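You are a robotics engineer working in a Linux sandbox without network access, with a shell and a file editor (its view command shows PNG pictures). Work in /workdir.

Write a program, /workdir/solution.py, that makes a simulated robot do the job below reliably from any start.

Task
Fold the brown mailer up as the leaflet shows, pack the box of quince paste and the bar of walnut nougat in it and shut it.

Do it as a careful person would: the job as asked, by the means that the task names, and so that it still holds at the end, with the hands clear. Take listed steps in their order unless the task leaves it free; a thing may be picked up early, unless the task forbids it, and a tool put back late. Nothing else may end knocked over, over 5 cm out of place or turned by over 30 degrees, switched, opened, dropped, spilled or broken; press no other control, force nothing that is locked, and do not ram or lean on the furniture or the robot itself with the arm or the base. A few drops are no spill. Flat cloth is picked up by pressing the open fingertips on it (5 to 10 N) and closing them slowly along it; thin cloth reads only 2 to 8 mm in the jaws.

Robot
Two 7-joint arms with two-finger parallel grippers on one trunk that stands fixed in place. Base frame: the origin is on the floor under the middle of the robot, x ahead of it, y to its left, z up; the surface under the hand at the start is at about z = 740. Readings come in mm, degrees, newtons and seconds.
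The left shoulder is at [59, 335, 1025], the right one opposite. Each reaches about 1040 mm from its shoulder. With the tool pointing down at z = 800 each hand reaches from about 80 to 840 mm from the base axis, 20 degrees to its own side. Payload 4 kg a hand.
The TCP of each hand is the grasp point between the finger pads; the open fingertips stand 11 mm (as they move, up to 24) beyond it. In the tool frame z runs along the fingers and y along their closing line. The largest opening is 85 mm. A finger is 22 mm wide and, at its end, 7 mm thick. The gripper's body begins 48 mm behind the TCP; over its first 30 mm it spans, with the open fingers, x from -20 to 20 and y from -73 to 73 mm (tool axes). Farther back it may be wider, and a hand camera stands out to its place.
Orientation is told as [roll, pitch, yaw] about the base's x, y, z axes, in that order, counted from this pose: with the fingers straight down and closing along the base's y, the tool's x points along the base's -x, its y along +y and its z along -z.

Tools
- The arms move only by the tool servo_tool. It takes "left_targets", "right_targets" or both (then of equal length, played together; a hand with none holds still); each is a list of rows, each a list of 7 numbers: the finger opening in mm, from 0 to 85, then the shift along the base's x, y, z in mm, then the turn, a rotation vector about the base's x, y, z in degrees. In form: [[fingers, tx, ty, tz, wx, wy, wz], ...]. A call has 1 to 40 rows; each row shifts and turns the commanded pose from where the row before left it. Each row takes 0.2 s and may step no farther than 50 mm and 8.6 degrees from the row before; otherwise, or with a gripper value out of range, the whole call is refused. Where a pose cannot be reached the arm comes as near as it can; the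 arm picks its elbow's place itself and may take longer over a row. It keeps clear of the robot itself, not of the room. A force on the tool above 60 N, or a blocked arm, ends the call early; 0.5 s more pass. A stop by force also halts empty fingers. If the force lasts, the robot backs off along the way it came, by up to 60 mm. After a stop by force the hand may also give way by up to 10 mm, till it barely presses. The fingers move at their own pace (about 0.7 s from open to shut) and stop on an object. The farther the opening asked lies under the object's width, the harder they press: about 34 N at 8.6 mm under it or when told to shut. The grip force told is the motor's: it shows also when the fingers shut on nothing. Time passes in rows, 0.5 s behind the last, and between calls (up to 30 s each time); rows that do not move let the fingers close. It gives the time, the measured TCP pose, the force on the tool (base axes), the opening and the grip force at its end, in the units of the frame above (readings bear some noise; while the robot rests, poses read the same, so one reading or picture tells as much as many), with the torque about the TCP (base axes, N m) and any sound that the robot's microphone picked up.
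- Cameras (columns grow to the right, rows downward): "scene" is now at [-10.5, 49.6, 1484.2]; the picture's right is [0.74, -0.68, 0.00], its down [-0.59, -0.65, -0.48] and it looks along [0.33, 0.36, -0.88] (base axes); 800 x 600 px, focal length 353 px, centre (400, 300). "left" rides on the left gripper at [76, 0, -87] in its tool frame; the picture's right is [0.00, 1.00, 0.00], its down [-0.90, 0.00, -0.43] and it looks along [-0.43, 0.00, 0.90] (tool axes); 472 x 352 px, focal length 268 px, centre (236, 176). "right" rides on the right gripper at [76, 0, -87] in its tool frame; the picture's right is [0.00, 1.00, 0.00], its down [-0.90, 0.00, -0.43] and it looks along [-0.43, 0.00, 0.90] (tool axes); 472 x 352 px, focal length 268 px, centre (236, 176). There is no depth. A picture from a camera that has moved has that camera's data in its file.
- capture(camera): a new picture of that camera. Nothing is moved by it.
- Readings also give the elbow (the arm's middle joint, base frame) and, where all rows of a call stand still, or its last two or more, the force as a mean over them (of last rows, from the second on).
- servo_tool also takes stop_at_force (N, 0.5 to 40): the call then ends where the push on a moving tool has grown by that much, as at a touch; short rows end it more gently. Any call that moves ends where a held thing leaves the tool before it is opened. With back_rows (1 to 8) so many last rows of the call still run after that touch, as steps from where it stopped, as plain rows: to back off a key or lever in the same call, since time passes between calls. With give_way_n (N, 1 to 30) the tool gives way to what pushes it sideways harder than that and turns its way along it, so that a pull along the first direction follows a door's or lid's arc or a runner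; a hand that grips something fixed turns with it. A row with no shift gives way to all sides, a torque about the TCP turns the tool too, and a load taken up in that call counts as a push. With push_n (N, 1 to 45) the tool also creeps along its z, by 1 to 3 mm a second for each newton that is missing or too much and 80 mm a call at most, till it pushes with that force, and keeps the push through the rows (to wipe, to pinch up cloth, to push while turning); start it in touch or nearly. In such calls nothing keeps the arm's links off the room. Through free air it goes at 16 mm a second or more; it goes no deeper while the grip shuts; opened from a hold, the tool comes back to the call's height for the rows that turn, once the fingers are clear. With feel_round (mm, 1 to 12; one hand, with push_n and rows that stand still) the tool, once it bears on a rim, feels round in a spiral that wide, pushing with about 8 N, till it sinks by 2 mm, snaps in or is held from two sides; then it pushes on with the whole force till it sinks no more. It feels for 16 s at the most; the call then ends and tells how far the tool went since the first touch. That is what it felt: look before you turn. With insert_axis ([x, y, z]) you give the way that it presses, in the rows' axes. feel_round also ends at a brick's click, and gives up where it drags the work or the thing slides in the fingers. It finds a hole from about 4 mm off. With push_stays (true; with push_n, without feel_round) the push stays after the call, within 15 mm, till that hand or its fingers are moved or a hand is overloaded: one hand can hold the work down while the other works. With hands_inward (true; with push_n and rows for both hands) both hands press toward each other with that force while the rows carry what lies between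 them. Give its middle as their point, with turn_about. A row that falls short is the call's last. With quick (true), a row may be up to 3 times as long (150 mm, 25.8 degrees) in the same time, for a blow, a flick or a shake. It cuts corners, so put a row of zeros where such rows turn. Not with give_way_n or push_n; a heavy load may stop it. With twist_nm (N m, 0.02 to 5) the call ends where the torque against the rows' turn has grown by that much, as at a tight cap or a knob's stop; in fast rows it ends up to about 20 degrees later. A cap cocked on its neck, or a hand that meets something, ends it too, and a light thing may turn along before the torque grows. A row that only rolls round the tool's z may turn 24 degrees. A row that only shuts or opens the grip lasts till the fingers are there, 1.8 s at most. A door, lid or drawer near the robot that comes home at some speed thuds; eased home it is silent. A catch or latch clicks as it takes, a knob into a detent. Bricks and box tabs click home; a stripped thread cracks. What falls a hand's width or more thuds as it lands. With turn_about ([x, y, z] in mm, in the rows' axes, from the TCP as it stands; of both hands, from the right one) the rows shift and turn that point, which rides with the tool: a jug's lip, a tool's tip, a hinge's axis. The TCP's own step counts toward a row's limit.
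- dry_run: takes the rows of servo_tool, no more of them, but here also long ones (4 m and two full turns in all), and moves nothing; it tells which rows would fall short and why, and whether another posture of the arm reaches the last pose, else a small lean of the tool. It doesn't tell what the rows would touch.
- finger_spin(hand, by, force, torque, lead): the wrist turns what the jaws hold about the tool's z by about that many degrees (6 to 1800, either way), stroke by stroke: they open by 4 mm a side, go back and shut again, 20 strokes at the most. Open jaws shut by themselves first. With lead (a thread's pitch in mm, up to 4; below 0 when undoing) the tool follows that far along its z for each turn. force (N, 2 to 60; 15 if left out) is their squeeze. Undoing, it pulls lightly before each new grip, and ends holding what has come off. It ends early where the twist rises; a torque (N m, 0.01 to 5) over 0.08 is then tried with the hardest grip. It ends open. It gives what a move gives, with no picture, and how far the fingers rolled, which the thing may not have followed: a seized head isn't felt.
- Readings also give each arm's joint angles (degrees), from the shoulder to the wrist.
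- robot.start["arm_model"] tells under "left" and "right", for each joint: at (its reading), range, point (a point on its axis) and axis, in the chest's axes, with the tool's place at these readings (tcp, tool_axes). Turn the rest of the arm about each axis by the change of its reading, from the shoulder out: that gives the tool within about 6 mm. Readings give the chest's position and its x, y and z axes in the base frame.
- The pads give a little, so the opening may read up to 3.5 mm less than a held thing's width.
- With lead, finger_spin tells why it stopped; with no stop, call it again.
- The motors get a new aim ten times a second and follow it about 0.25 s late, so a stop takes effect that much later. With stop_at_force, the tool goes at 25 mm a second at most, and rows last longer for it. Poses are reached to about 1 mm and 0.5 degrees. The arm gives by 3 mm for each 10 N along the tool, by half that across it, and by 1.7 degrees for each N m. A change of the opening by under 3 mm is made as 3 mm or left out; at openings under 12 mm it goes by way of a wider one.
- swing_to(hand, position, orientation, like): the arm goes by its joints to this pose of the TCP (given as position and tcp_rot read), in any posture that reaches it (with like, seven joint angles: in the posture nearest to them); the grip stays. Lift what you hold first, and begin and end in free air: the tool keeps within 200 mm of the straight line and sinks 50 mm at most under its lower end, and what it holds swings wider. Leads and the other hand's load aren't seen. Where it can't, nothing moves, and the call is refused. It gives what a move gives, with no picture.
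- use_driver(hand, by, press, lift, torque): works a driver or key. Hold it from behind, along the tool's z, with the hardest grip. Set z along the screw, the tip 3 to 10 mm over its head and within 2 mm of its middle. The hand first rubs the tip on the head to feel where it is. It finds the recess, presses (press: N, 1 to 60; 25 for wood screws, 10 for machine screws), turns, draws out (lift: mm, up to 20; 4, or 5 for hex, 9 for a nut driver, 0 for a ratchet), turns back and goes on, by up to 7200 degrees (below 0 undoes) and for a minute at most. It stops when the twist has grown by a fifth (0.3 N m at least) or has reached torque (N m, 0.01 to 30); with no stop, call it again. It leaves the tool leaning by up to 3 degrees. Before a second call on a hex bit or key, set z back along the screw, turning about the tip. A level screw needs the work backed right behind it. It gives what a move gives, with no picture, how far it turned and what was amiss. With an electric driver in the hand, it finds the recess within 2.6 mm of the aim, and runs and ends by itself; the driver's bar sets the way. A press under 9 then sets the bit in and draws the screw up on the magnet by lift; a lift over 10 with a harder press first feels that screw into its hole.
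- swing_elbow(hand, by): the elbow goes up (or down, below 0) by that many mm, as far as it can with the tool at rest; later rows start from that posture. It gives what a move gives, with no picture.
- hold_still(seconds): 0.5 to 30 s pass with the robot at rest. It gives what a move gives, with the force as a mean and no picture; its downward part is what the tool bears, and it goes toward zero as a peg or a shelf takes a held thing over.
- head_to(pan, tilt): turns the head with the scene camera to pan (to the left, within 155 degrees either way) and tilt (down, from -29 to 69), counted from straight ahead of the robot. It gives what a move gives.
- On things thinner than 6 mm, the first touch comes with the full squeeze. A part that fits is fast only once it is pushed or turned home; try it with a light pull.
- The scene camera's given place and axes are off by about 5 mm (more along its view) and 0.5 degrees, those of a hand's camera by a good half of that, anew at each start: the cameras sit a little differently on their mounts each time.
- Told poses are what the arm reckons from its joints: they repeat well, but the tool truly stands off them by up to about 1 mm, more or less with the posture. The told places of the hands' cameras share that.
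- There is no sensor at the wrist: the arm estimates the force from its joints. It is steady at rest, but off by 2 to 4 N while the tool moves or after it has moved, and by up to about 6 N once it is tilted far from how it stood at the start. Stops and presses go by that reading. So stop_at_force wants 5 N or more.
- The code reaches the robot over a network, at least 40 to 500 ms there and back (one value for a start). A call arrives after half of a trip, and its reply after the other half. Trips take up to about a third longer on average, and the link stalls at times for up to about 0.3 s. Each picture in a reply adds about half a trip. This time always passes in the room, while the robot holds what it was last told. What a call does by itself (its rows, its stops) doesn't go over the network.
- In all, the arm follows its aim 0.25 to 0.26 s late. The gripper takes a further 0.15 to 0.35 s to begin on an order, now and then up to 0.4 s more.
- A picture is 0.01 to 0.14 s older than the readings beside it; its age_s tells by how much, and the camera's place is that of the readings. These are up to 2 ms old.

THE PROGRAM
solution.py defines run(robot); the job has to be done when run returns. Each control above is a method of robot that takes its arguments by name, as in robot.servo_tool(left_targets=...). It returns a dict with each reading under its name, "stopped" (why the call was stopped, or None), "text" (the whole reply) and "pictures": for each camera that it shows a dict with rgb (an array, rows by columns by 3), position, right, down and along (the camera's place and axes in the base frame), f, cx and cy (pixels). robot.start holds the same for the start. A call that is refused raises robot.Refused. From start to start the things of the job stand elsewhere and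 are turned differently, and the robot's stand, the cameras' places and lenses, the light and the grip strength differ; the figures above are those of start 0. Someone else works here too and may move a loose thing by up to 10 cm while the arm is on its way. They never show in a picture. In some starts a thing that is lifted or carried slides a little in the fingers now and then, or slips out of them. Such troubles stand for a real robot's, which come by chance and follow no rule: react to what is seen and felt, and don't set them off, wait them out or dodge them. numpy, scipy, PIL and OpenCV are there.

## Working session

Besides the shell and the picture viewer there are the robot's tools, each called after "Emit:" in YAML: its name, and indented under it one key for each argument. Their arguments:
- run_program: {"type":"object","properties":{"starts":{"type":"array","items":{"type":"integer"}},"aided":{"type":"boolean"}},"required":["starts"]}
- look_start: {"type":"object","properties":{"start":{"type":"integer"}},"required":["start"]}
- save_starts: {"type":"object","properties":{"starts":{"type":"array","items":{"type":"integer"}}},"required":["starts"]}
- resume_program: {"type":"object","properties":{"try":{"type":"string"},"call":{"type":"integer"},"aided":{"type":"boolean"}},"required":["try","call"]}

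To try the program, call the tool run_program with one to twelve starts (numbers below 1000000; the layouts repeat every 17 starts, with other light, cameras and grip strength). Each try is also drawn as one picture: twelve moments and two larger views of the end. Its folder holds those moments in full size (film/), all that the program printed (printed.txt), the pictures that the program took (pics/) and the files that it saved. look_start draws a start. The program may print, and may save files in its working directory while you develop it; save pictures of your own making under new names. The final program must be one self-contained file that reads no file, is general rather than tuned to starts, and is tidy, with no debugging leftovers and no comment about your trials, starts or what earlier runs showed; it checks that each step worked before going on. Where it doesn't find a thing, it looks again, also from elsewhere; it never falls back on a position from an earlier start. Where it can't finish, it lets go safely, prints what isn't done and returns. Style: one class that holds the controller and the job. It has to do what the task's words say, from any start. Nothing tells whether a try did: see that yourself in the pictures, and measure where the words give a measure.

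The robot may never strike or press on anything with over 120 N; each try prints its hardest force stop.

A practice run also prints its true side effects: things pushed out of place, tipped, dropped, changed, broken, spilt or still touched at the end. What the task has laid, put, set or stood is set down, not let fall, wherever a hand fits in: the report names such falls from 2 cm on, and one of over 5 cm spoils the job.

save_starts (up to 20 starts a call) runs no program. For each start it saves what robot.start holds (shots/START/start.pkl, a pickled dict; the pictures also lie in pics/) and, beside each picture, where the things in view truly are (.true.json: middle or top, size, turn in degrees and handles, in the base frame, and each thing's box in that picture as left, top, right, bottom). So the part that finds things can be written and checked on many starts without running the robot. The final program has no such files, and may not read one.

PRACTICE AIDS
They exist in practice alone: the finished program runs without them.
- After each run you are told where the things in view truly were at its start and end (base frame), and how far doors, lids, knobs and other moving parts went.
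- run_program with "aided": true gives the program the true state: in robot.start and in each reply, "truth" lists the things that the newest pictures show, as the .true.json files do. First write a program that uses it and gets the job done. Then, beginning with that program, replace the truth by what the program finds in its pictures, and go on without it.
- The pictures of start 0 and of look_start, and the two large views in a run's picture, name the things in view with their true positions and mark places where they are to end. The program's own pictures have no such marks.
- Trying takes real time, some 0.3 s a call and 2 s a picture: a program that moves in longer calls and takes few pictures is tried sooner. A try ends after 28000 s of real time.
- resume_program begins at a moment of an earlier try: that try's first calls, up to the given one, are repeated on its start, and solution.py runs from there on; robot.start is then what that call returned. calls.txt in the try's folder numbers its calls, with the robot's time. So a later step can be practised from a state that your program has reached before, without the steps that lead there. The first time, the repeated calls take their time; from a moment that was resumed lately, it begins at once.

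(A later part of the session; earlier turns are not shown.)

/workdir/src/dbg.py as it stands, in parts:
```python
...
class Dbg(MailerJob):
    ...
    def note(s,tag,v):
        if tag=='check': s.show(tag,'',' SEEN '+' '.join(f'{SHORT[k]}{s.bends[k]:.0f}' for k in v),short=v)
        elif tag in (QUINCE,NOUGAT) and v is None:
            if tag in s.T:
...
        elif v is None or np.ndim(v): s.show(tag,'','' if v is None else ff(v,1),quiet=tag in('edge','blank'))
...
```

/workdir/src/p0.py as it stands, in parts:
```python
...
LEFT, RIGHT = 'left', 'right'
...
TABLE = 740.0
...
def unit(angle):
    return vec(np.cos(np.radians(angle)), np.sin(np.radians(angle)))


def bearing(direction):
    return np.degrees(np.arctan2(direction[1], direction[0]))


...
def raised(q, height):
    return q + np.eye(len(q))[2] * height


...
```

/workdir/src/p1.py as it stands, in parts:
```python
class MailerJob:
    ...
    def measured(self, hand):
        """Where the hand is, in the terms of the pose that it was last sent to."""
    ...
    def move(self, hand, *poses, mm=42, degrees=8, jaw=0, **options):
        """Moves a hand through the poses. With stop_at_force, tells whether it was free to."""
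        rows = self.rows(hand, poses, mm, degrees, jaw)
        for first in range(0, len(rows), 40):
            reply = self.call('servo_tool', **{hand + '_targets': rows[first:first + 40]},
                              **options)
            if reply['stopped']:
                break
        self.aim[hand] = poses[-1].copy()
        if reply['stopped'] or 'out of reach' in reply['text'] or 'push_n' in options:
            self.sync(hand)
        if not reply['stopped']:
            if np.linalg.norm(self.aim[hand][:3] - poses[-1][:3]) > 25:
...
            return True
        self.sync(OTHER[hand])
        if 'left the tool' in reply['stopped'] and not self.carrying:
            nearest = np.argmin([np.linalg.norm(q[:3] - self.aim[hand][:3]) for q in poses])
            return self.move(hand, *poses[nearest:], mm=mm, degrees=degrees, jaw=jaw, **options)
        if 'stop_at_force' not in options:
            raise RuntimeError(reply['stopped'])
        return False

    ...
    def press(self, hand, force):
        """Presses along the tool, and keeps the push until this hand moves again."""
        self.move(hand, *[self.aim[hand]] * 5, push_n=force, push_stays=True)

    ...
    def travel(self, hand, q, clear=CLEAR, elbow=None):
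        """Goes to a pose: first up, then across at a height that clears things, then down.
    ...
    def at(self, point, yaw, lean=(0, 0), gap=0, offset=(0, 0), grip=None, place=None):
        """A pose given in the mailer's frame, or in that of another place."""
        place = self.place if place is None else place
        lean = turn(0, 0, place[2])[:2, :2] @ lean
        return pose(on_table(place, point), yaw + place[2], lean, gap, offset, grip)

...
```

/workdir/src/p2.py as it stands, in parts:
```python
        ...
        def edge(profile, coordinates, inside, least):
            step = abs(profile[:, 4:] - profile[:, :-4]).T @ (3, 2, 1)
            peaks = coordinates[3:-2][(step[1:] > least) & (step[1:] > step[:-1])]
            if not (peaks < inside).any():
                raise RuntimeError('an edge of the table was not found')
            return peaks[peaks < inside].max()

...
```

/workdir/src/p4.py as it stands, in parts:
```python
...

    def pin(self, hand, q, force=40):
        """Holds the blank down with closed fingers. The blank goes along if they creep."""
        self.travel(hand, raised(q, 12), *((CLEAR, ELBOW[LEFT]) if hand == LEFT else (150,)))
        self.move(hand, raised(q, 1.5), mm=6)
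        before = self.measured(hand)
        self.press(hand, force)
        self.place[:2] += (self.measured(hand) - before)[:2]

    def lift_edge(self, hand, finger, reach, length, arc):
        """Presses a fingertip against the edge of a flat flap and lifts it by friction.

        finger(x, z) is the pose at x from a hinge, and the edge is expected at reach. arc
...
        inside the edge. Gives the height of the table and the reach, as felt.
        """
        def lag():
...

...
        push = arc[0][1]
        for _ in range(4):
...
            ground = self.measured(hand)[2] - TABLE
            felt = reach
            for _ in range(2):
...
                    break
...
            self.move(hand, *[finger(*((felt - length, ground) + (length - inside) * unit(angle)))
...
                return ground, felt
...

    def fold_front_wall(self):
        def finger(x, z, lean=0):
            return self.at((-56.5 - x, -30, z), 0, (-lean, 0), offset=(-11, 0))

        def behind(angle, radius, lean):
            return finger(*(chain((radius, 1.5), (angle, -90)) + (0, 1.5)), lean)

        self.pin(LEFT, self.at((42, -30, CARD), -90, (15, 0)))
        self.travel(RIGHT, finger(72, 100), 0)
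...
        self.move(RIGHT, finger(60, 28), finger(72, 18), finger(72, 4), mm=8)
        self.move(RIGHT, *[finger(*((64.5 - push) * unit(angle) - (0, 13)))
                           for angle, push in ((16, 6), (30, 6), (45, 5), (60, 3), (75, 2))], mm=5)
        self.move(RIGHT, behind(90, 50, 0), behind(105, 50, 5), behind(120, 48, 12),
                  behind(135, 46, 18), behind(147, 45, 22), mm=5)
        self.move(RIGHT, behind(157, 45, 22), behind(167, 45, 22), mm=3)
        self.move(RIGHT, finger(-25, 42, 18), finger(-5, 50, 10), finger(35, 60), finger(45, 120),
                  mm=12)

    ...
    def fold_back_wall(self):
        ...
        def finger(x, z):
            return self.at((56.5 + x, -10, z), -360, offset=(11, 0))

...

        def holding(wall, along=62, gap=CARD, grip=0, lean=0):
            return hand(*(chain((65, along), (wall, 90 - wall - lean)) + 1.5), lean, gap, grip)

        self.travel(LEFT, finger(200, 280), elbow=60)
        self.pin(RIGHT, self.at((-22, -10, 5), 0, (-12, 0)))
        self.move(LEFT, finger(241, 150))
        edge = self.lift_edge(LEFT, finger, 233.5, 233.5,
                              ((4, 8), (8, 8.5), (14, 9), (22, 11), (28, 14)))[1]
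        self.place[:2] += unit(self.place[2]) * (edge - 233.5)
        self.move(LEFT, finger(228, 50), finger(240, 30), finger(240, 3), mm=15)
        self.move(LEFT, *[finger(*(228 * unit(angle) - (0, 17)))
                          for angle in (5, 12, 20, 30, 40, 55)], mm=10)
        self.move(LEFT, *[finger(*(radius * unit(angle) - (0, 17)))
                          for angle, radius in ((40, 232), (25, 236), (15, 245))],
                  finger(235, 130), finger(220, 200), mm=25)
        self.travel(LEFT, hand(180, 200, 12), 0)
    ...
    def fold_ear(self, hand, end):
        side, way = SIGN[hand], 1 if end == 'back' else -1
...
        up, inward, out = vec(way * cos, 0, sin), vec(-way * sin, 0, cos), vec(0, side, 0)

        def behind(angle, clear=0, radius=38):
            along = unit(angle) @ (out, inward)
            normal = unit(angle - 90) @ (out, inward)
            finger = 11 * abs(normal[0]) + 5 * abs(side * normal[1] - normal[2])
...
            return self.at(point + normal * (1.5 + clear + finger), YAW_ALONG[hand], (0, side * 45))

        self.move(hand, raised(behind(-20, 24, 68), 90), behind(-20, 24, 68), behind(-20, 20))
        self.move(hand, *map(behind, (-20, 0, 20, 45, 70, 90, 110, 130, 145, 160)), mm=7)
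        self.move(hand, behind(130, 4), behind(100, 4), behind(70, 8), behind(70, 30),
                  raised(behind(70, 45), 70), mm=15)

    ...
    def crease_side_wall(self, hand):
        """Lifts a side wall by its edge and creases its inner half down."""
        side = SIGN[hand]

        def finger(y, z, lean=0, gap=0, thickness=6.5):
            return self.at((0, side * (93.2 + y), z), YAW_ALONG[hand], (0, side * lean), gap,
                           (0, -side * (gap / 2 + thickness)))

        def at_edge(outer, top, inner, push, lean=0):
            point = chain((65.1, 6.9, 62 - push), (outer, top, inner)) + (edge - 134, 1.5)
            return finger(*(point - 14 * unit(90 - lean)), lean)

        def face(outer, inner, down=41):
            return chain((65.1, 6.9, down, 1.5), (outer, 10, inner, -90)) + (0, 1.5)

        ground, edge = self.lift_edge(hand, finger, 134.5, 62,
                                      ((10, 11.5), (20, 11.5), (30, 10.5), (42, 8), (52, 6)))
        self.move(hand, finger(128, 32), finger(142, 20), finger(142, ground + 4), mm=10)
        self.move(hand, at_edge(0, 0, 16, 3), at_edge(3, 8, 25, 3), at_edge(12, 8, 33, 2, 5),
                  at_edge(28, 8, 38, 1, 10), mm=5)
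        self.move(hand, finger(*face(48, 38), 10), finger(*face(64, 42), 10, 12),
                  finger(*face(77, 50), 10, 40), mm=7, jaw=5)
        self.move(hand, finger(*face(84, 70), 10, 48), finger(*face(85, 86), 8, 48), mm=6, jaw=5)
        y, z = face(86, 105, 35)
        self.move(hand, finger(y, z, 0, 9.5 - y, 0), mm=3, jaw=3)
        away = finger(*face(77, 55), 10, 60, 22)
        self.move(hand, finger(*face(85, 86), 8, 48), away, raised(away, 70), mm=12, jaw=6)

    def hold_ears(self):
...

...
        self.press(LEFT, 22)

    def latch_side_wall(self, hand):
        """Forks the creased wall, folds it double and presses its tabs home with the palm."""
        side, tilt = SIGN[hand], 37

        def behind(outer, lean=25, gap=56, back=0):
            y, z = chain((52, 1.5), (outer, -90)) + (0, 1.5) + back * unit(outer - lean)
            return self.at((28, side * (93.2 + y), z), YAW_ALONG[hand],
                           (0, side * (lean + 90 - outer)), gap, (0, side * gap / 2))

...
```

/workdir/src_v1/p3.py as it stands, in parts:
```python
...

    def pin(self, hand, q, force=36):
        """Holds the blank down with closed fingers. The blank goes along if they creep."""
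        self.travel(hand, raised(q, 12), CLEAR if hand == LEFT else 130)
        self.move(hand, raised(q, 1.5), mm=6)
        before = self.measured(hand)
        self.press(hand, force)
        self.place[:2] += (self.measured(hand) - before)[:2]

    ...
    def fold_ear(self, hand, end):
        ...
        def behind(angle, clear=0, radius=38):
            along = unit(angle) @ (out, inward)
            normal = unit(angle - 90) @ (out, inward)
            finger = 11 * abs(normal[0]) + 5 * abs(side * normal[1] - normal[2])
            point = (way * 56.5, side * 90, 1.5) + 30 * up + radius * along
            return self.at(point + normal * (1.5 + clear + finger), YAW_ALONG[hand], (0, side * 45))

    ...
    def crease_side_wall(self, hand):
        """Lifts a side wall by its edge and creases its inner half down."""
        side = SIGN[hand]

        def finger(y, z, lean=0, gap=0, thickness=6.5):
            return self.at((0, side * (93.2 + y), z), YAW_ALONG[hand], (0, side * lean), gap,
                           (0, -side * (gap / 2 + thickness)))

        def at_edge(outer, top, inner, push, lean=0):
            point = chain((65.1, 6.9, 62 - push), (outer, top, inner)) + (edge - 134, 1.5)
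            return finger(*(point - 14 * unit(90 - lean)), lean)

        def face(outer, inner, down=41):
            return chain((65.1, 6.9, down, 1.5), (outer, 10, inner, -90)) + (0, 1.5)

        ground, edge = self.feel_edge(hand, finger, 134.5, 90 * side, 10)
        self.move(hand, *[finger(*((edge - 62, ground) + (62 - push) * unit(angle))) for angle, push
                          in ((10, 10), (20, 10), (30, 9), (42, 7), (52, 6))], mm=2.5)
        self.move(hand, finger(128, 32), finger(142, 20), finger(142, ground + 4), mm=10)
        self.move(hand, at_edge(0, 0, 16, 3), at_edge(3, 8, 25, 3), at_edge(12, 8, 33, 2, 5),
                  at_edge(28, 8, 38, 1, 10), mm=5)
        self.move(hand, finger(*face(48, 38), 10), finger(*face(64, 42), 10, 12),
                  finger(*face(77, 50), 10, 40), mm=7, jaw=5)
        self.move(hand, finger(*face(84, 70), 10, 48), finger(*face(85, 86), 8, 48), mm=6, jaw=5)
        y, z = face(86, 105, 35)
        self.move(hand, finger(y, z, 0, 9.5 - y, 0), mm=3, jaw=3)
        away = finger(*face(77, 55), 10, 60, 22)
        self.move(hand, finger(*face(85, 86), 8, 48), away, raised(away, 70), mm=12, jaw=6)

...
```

Emit:
resume_program:
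  try: "078_start45"
  call: 210
  aided: true

```text
start 45: the program ran to its end; ended at 728 s after 12 calls; force stops 0; side effects: gift tray was pushed out of place; picture: runs/081_start45/film.png
truly, at the start (base frame, mm): brown mailer middle [404.0, 635.0, 741.0], turned -120.0 degrees; box of quince paste middle [386.0, 152.0, 753.0], turned 49.0 degrees; brown mailer inside top [408.0, 633.0, 743.0], turned -120.0 degrees; bar of walnut nougat middle [457.0, 253.0, 753.0], turned 60.0 degrees; brown mailer back wall middle [481.0, 590.0, 741.0], turned to -0.0 degrees (shut 90.0, open 0.0); walnut sweets tray middle [425.0, 208.0, 746.0], turned -35.0 degrees; brown mailer lid middle [557.0, 545.0, 741.0], turned to -0.0 degrees (shut 90.0, open 0.0); brown mailer right back ear middle [422.0, 491.0, 741.0], turned to 0.0 degrees (shut 90.0, open 0.0); brown mailer left back ear middle [538.0, 690.0, 741.0], turned to 0.0 degrees (shut 90.0, open 0.0); brown mailer right outer wall middle [341.0, 526.0, 741.0], turned to -0.0 degrees (shut 90.0, open 0.0); brown mailer right lid wing middle [503.0, 454.0, 741.0], turned to 0.0 degrees (shut 90.0, open 0.0); brown mailer left outer wall middle [468.0, 743.0, 741.0], turned to -0.0 degrees (shut 90.0, open 0.0); brown mailer left lid wing middle [610.0, 637.0, 741.0], turned to 0.0 degrees (shut 90.0, open 0.0); brown mailer front wall middle [328.0, 679.0, 741.0], turned to 0.0 degrees (shut 90.0, open 0.0); brown mailer right wall top middle [322.0, 495.0, 741.0], turned to 0.0 degrees (shut 90.0, open 0.0); brown mailer left wall top middle [486.0, 774.0, 741.0], turned to 0.0 degrees (shut 90.0, open 0.0)
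truly, at the end (base frame, mm): brown mailer middle [467.0, 223.0, 742.0], turned -87.0 degrees; box of quince paste middle [702.0, 9.0, 753.0], turned -6.0 degrees; brown mailer inside top [471.0, 223.0, 743.0], turned -87.0 degrees; bar of walnut nougat middle [826.0, 9.0, 753.0], turned 5.0 degrees; brown mailer left outer wall middle [460.0, 349.0, 742.0], turned to 0.0 degrees (shut 90.0, open 0.0); brown mailer left front ear middle [374.0, 333.0, 746.0], turned to 0.3 degrees (shut 90.0, open 0.0); brown mailer left wall top middle [459.0, 384.0, 742.0], turned to 0.0 degrees (shut 90.0, open 0.0); brown mailer left inner wall middle [457.0, 420.0, 742.0], turned to -0.0 degrees (shut 90.0, open 0.0); brown mailer left back ear middle [543.0, 342.0, 759.0], turned to 1.2 degrees (shut 90.0, open 0.0); brown mailer front wall middle [379.0, 218.0, 746.0], turned to 8.9 degrees (shut 90.0, open 0.0); brown mailer back wall middle [551.0, 227.0, 760.0], turned to 33.9 degrees (shut 90.0, open 0.0); brown mailer left lid wing middle [626.0, 337.0, 790.0], turned to 12.7 degrees (shut 90.0, open 0.0); brown mailer lid middle [632.0, 232.0, 784.0], turned to -27.0 degrees (shut 90.0, open 0.0); brown mailer right front ear middle [386.0, 103.0, 747.0], turned to 0.7 degrees (shut 90.0, open 0.0); brown mailer right outer wall middle [474.0, 97.0, 742.0], turned to 0.2 degrees (shut 90.0, open 0.0); brown mailer right back ear middle [556.0, 112.0, 758.0], turned to -1.5 degrees (shut 90.0, open 0.0)
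truly, parts that move: brown mailer back wall turns from 90 (shut) to 0 (open) degrees: -0 at the start, -0 to 136.1 on the way, 33.9 at the end; brown mailer lid turns from 90 (shut) to 0 (open) degrees: -0 at the start, -63.6 to 46.9 on the way, -27 at the end; brown mailer right back ear turns from 90 (shut) to 0 (open) degrees: 0 at the start, -1.5 to 0.6 on the way, -1.5 at the end; brown mailer left back ear turns from 90 (shut) to 0 (open) degrees: 0 at the start, -5.3 to 1.7 on the way, 1.2 at the end; brown mailer right outer wall turns from 90 (shut) to 0 (open) degrees: -0 at the start, -0 to 3.7 on the way, 0.2 at the end; brown mailer right lid wing turns from 90 (shut) to 0 (open) degrees: 0 at the start, 0 to 0.4 on the way, 0.4 at the end; brown mailer left outer wall turns from 90 (shut) to 0 (open) degrees: -0 at the start, -0 to 4.5 on the way, 0 at the end; brown mailer left lid wing turns from 90 (shut) to 0 (open) degrees: 0 at the start, -1.5 to 28.6 on the way, 12.7 at the end
100 67 (0.6,99.0,66.9) (0,-1,0) 83.2 B34 F9 lbe1 lfe0
100 63 (-0.3,98.9,63.0) (0,-2,1) 83.2 B34 F9 lbe1 lfe0
107 63 (-0.1,98.9,61.8) (0,-1,-1) 69.2 B34 F9 lbe1 lfe0
114 63 (0.0,99.0,58.6) (-0,-2,0) 55.2 B34 F9 lbe1 lfe0
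121 63 (-0.0,98.7,55.2) (-1,-2,-1) 41.2 B34 F9 lbe1 lfe0
128 63 (0.2,99.4,51.0) (-1,-2,1) 28.0 B34 F9 lbe1 lfe0
134 63 (0.4,99.4,46.4) (-1,-1,0) 18.8 B34 F9 lbe1 lfe0
[222] job:1347 l(0.0,99.4,15.7) F(-0,-2,-1) g18.8/0 | d(52,-34,5) B34 F9 L-27 lW13 !!None
GAVE UP the left arm does not reach [419. 356. 787.]
```

```bash
cd /workdir; python - <<'P'
s=open('src/p4.py').read()
a=s.index("    def lift_edge"); b=s.index("    def fold_front_wall")
s=s[:a]+'''    def lift_edge(self, hand, finger, reach, length, arc):
        """Presses a fingertip against the edge of a flat flap and lifts it by friction.

        finger(x, z) is the pose at x from a hinge, and the edge is expected at reach. arc
        lists angles of the flap, which has the given length, each with how far the aim lies
        inside the edge. Gives the height of the table and the reach, as felt.
        """
        def lag():
            return (self.measured(hand) - self.aim[hand])[:2] @ outward

        outward = unit(bearing(finger(1, 0) - finger(0, 0)))
        push = arc[0][1]
        for _ in range(4):
            self.move(hand, finger(reach + 10, max(self.aim[hand][2] - TABLE, 10)),
                      finger(reach + 10, 10))
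            self.move(hand, finger(reach + 10, -2.5), mm=4)
            ground = self.measured(hand)[2] - TABLE
            felt = reach
            for _ in range(2):
                self.move(hand, finger(felt - push, ground - 3), mm=3)
                felt = np.clip(felt - push + lag(), reach - 6, reach + 6)
                if lag() > push - 2:
                    break
            self.note('edge', (ground, felt, lag()))
            self.move(hand, *[finger(*((felt - length, ground) + (length - inside) * unit(angle)))
                              for angle, inside in arc], mm=2.5 if length < 100 else 4)
            if lag() > 2:
                return ground, felt
            self.note('slipped', None)
        raise RuntimeError('its edge slips off the finger')

'''+s[b:]
s=s.replace("edge = self.lift_edge(RIGHT, finger, 64.5, 64.5, ((10, 11), (20, 11), (30, 10), (45, 7)))[1]\n        self.place[:2] += unit(self.place[2]) * (64.5 - edge)",
 "edge = self.lift_edge(RIGHT, finger, 65, 65, ((10, 15), (20, 15), (32, 14), (46, 10)))[1]\n        self.place[:2] += unit(self.place[2]) * (65 - edge)")
s=s.replace("((4, 9), (8, 8.5), (14, 8.5), (22, 9.5), (28, 11.5))","((4, 8), (8, 8.5), (14, 9), (22, 11), (28, 14))")
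s=s.replace("((10, 10), (20, 10), (30, 9), (42, 7), (52, 6))","((10, 11.5), (20, 11.5), (30, 10.5), (42, 8), (52, 6))")
s=s.replace("def pin(self, hand, q, force=36)","def pin(self, hand, q, force=40)")
s=s.replace("""        wall = self.bends['back wall'] if end == 'back' else self.bends['front wall'] - 4
        cos, sin = unit(np.clip(wall, 62, 82))
""","""        cos, sin = unit(72 if end == 'back' else 78)
""")
s=s.replace("""            point = (way * 56.5, side * 90, 1.5) + 30 * up + radius * along
""","""            height = np.interp(angle, (45, 110), (30, 18))  # low down, it spares the wall
            point = (way * 56.5, side * 90, 1.5) + height * up + radius * along
""")
a=s.index("    def hold_ears"); b=s.index("    def latch_side_wall")
s=s[:a]+'''    def hold_ears(self):
        """The left hand presses on the left ears and, as it closes, stands both long walls up."""
        def on_ears(angle, radius=61):
            x, z = radius * unit(angle) + (56.5, 1.5)
            return self.at((0, 99, z), -90, gap=2 * x - 7)

        self.travel(LEFT, on_ears(100, 130), 0)
        self.move(LEFT, on_ears(100, 76))
        for angle in (100, 107, 114, 121, 128, 135):
            self.move(LEFT, on_ears(angle), mm=3, jaw=4)
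        self.press(LEFT, 22)

'''+s[b:]
s=s.replace("self.travel(LEFT, on_ears(100, 130), 0)","self.travel(LEFT, raised(on_ears(100), 70), 0)")
open('src/p4.py','w').write(s)
s=open('src/p1.py').read()
s=s.replace("""            if np.linalg.norm(self.aim[hand][:3] - poses[-1][:3]) > 25:
                raise RuntimeError(f'the {hand} arm does not reach {poses[-1][:3].round()}')""","""            if np.linalg.norm(self.aim[hand][:3] - poses[-1][:3]) > 25:
                raise RuntimeError(f'the {hand} hand did not end at {poses[-1][:3].round()}')""")
open('src/p1.py','w').write(s)
P
./mk m3
```

```text
(no output)
```

Emit:
run_program:
  starts: [45]
  aided: true

```text
start 45: the program crashed; ended at 898 s after 271 calls; force stops 0; side effects: gift tray was pushed out of place; picture: runs/082_start45/film.png
truly, at the start (base frame, mm): brown mailer middle [404.0, 635.0, 741.0], turned -120.0 degrees; box of quince paste middle [386.0, 152.0, 753.0], turned 49.0 degrees; brown mailer inside top [408.0, 633.0, 743.0], turned -120.0 degrees; bar of walnut nougat middle [457.0, 253.0, 753.0], turned 60.0 degrees; brown mailer back wall middle [481.0, 590.0, 741.0], turned to -0.0 degrees (shut 90.0, open 0.0); walnut sweets tray middle [425.0, 208.0, 746.0], turned -35.0 degrees; brown mailer lid middle [557.0, 545.0, 741.0], turned to -0.0 degrees (shut 90.0, open 0.0); brown mailer right back ear middle [422.0, 491.0, 741.0], turned to 0.0 degrees (shut 90.0, open 0.0); brown mailer left back ear middle [538.0, 690.0, 741.0], turned to 0.0 degrees (shut 90.0, open 0.0); brown mailer right outer wall middle [341.0, 526.0, 741.0], turned to -0.0 degrees (shut 90.0, open 0.0); brown mailer right lid wing middle [503.0, 454.0, 741.0], turned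 to 0.0 degrees (shut 90.0, open 0.0); brown mailer left outer wall middle [468.0, 743.0, 741.0], turned to -0.0 degrees (shut 90.0, open 0.0); brown mailer left lid wing middle [610.0, 637.0, 741.0], turned to 0.0 degrees (shut 90.0, open 0.0); brown mailer front wall middle [328.0, 679.0, 741.0], turned to 0.0 degrees (shut 90.0, open 0.0); brown mailer right wall top middle [322.0, 495.0, 741.0], turned to 0.0 degrees (shut 90.0, open 0.0); brown mailer left wall top middle [486.0, 774.0, 741.0], turned to 0.0 degrees (shut 90.0, open 0.0)
truly, at the end (base frame, mm): brown mailer middle [496.0, 241.0, 741.0], turned -90.0 degrees; box of quince paste middle [370.0, 6.0, 753.0], turned -6.0 degrees; brown mailer inside top [500.0, 241.0, 743.0], turned -90.0 degrees; bar of walnut nougat middle [494.0, 6.0, 753.0], turned 5.0 degrees; brown mailer right lid wing middle [573.0, 135.0, 858.0], turned to -1.4 degrees (shut 90.0, open 0.0); brown mailer right wall top middle [496.0, 151.0, 806.0], turned to 91.8 degrees (shut 90.0, open 0.0); walnut sweets tray middle [438.0, 6.0, 746.0], turned -90.0 degrees; brown mailer right outer wall middle [496.0, 148.0, 774.0], turned to 89.6 degrees (shut 90.0, open 0.0); brown mailer tuck flap middle [600.0, 241.0, 937.0], turned to 1.1 degrees (shut 90.0, open 0.0); brown mailer lid middle [572.0, 241.0, 858.0], turned to -18.4 degrees (shut 90.0, open 0.0); brown mailer front wall middle [440.0, 241.0, 774.0], turned to 89.8 degrees (shut 90.0, open 0.0); brown mailer back wall middle [553.0, 241.0, 774.0], turned to 89.0 degrees (shut 90.0, open 0.0); brown mailer left wall top middle [496.0, 332.0, 807.0], turned to 88.8 degrees (shut 90.0, open 0.0); brown mailer left lid wing middle [573.0, 347.0, 858.0], turned to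 -1.4 degrees (shut 90.0, open 0.0); brown mailer left inner wall middle [496.0, 328.0, 775.0], turned to 90.6 degrees (shut 90.0, open 0.0)
truly, parts that move: brown mailer back wall turns from 90 (shut) to 0 (open) degrees: -0 at the start, -0 to 143 on the way, 89 at the end; brown mailer lid turns from 90 (shut) to 0 (open) degrees: -0 at the start, -52.5 to 42.9 on the way, -18.4 at the end; brown mailer right back ear turns from 90 (shut) to 0 (open) degrees: 0 at the start, -15.8 to 151.5 on the way, 89.5 at the end; brown mailer left back ear turns from 90 (shut) to 0 (open) degrees: 0 at the start, -15.8 to 149.3 on the way, 89.5 at the end; brown mailer right outer wall turns from 90 (shut) to 0 (open) degrees: -0 at the start, -0 to 93.1 on the way, 89.6 at the end; brown mailer right lid wing turns from 90 (shut) to 0 (open) degrees: 0 at the start, -2.6 to 0 on the way, -1.4 at the end; brown mailer left outer wall turns from 90 (shut) to 0 (open) degrees: -0 at the start, -0 to 90.4 on the way, 89.6 at the end; brown mailer left lid wing turns from 90 (shut) to 0 (open) degrees: 0 at the start, -1.5 to 5.8 on the way, -1.4 at the end
[10] spots | d(-1,3,-0) (253.2,-72.6,406.2,245.0,0.0)
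[53] calibrated | d(1.0,0.8,-0.6) (-2.3,-2.3,4.5,0.0,0.0,0.1)
[63] slipped | d(0,1,-1) F7
[79] check | d(1.3,1.2,-0.8) F82 lfe-26 SEEN F82 lfe-18
[115] check | d(1.2,-0.0,-0.3) B69 F82 L-15 T1 SEEN B68 L-14 F83 T-0
[136] check | d(0.3,-1.1,-0.3) B63 F77 lbe77 lfe84 L-16 SEEN lbe76 lfe78 F78 B64 L-16
[157] check | d(0.9,2.3,0.2) B62 F72 rbe78 rfe84 L-20 SEEN rbe78 rfe77 F74 B62 L-19
[211] check | d(-1.4,1.1,0.3) L-18 T1 SEEN L-23 T4
[256] check | d(-1.4,0.6,0.1) L-18 T1 SEEN L-20 T3
Traceback (most recent call last):
  File "solution.py", line 1343, in run
    try: job(c); c.mark('end')
         ~~~^^^
  File "solution.py", line 1348, in job
    c.fold_walls(); c.mark('pack'); c.pack(); c.shut()
                                    ~~~~~~^^
  File "solution.py", line 1160, in pack
    self.until(lambda: self.is_packed(name), lambda: self.put_in(name),
    ~~~~~~~~~~^^^^^^^^^^^^^^^^^^^^^^^^^^^^^^^^^^^^^^^^^^^^^^^^^^^^^^^^^
  File "solution.py", line 1327, in until
    super().until(done,act,check,what,*a)
    ~~~~~~~~~~~~~^^^^^^^^^^^^^^^^^^^^^^^^
  File "solution.py", line 635, in until
    action()
    ~~~~~~^^
  File "solution.py", line 1326, in act
    action()
    ~~~~~~^^
  File "solution.py", line 1160, in <lambda>
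    self.until(lambda: self.is_packed(name), lambda: self.put_in(name),
                                                     ~~~~~~~~~~~^^^^^^
  File "solution.py", line 1136, in put_in
    self.take(name)
    ~~~~~~~~~^^^^^^
  File "solution.py", line 1295, in take
    s.seen=[t['name'] for t in r.get('truth') or []]
                               ^^^^^
AttributeError: 'str' object has no attribute 'get'
```

```bash
cd /workdir && ls && wc -l src/*.py && cat mk && cat ex/m3.py && cat src/dbg.py
```

```text
__pycache__
ex
film.py
geo.py
last
lib.py
maps.py
mk
mont.py
mv.sh
off.py
pics
runs
shots
solution.py
src
src_v1
start0
steps.py
util.py
v1.py
v2.py
v3.py
w1.py
w2.py
w3.py
w4.py
w5.py
w6.py
   62 src/dbg.py
  201 src/p0.py
  201 src/p1.py
  224 src/p2.py
  148 src/p3.py
  301 src/p4.py
  208 src/p5.py
 1345 total
#!/bin/bash
# mk JOB [RUN CALL]
cd /workdir; cat src/p[0-9].py src/dbg.py ex/$1.py > solution.py
if [ -n "$2" ]; then python - <<P >> solution.py
import pickle,glob,zlib,base64
print('STATE=',base64.b64encode(zlib.compress(pickle.dumps(pickle.load(open(glob.glob('runs/$2*/state.pkl')[0],'rb'))[$3]))))
P
fi
python -m py_compile solution.py
def job(c):
    if not STATE: c.make_room()
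    c.fold_walls(); c.mark('pack'); c.pack(); c.shut()


# ---- practice only
import pickle, time, sys, copy, zlib, base64
STATE=None
SHORT={'back wall':'B','front wall':'F','right back ear':'rbe','left back ear':'lbe','right front ear':'rfe','left front ear':'lfe','right outer wall':'rO','left outer wall':'lO','right wall top':'rT','left wall top':'lT','right inner wall':'rI','left inner wall':'lI','lid':'L','right lid wing':'rW','left lid wing':'lW','tuck flap':'T'}
def ff(v,d=0): return '('+','.join(f'{x:.{d}f}' for x in v)+')'
class Dbg(MailerJob):
    def __init__(s,robot):
        s.T={}; s.n=0; s.state={}; s.out=open('moves.txt','w',1); s.log=[]; s.seen=[]; s.take(robot.start); super().__init__(robot)
    def take(s,r):
        s.seen=[t['name'] for t in r.get('truth') or []]
        for t in r.get('truth') or []: s.T[t['name']]=t
    def call(s,control,**kw):
        r=super().call(control,**kw); s.n+=1; s.take(r)
        if control=='capture':
            s.log.append(dict(n=s.n,cam=kw['camera'],pic=r['pictures'][kw['camera']],T=dict(s.T),seen=s.seen,place=s.place.copy(),bends=dict(s.bends),err=s.camera_error.copy()))
        return r
    def move(s,hand,*a,**k):
        ok=None
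        try:
            ok=super().move(hand,*a,**k); return ok
        finally:
            f=sys._getframe(1)
            while f.f_code.co_name in('move','press','rise','travel','set_jaws','push','carry'): f=f.f_back
            t=s.reading['text']; rr=''.join(l[:160] for l in t.split('\n') if 'reach' in l); x=('' if ok and not rr else ' !!'+str(s.reading['stopped'])[:90]+rr)+''.join(' '+l[:60] for l in t.split('\n') if l.startswith('heard'))
            s.show(f'{f.f_code.co_name}:{f.f_lineno}',hand,x,quiet=not rr and (ok or 'stop_at_force' in k))
    def swing(s,hand,*a):
        n=s.n; super().swing(hand,*a); s.show('swing' if s.n>n else 'SWING REFUSED',hand,ff(s.reading[hand+'_joint angles']),quiet=s.n>n)
    def note(s,tag,v):
        if tag=='check': s.show(tag,'',' SEEN '+' '.join(f'{SHORT[k]}{s.bends[k]:.0f}' for k in v),short=v)
        elif tag in (QUINCE,NOUGAT) and v is None:
            if tag in s.T:
                t=s.true(tag); d=s.things[tag]-t; d[2]=wrap(d[2],180); x=f"[{s.n}] {tag[7:]} err{ff(d,1)} at{ff(s.in_mailer_frame(vec(*s.T[tag]['centre'])))} tilt{s.T[tag].get('tilt')}"; print(x); s.out.write(x+'\n')
        elif v is None or np.ndim(v): s.show(tag,'','' if v is None else ff(v,1),quiet=tag in('edge','blank'))
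    def mark(s,what):
        s.state[s.n]={k:copy.deepcopy(v) for k,v in vars(s).items() if k not in('robot','log','state','out')}; s.state[s.n]['reading']={k:v for k,v in s.reading.items() if k!='pictures'}; x=f'[{s.n}] ---- {what}'; s.out.write(x+'\n')
    def until(s,done,action,check,what,*a):
        n=[0]
        def act():
            n[0]+=1; s.mark(what)
            if n[0]>1 and 'drag' not in what: print(f'[{s.n}] RETRY',what)
            action()
        super().until(done,act,check,what,*a)
    def true(s,name='brown mailer'):
        m=s.T[name]; return vec(*m['centre'][:2],wrap(m['yaw']+90*(name=='brown mailer')))
    def show(s,tag,h='',extra='',quiet=False,short=None):
        t=f'[{s.n}] {tag}'
        for h in ([h] if h in SIGN else SIGN if h else []):
            M=turn(0,0,s.place[2]).T
            t+=f" {h[0]}{ff(M@(s.measured(h)[:3]-on_table(s.place,(0,0,0))),1)} F{ff(M@s.force(h))} g{s.gap(h)}/{s.reading[h+'_gripper_force']:.0f}"
        if 'brown mailer' in s.T:
            t+=f" | d{ff(s.true()-s.place,1 if 'check' in tag or 'calib' in tag else 0)} "+' '.join(f"{v}{s.T['brown mailer '+k]['now']:.0f}" for k,v in SHORT.items() if 'brown mailer '+k in s.seen and (k in short if short is not None else abs(s.T['brown mailer '+k]['now'])>2.4 and abs(s.T['brown mailer '+k]['now']-s.bends[k])>2.4))
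        t+=extra; s.out.write(t+'\n')
        if not quiet: print(t)
def run(robot):
    c=Dbg(robot)
    if STATE:
        vars(c).update(pickle.loads(zlib.decompress(base64.b64decode(STATE)))); c.take(robot.start)
    try: job(c); c.mark('end')
    except RuntimeError as e: c.mark('gave up'); print('GAVE UP',e)
    finally: pickle.dump(c.log,open('log.pkl','wb')); pickle.dump(c.state,open('state.pkl','wb'))
```

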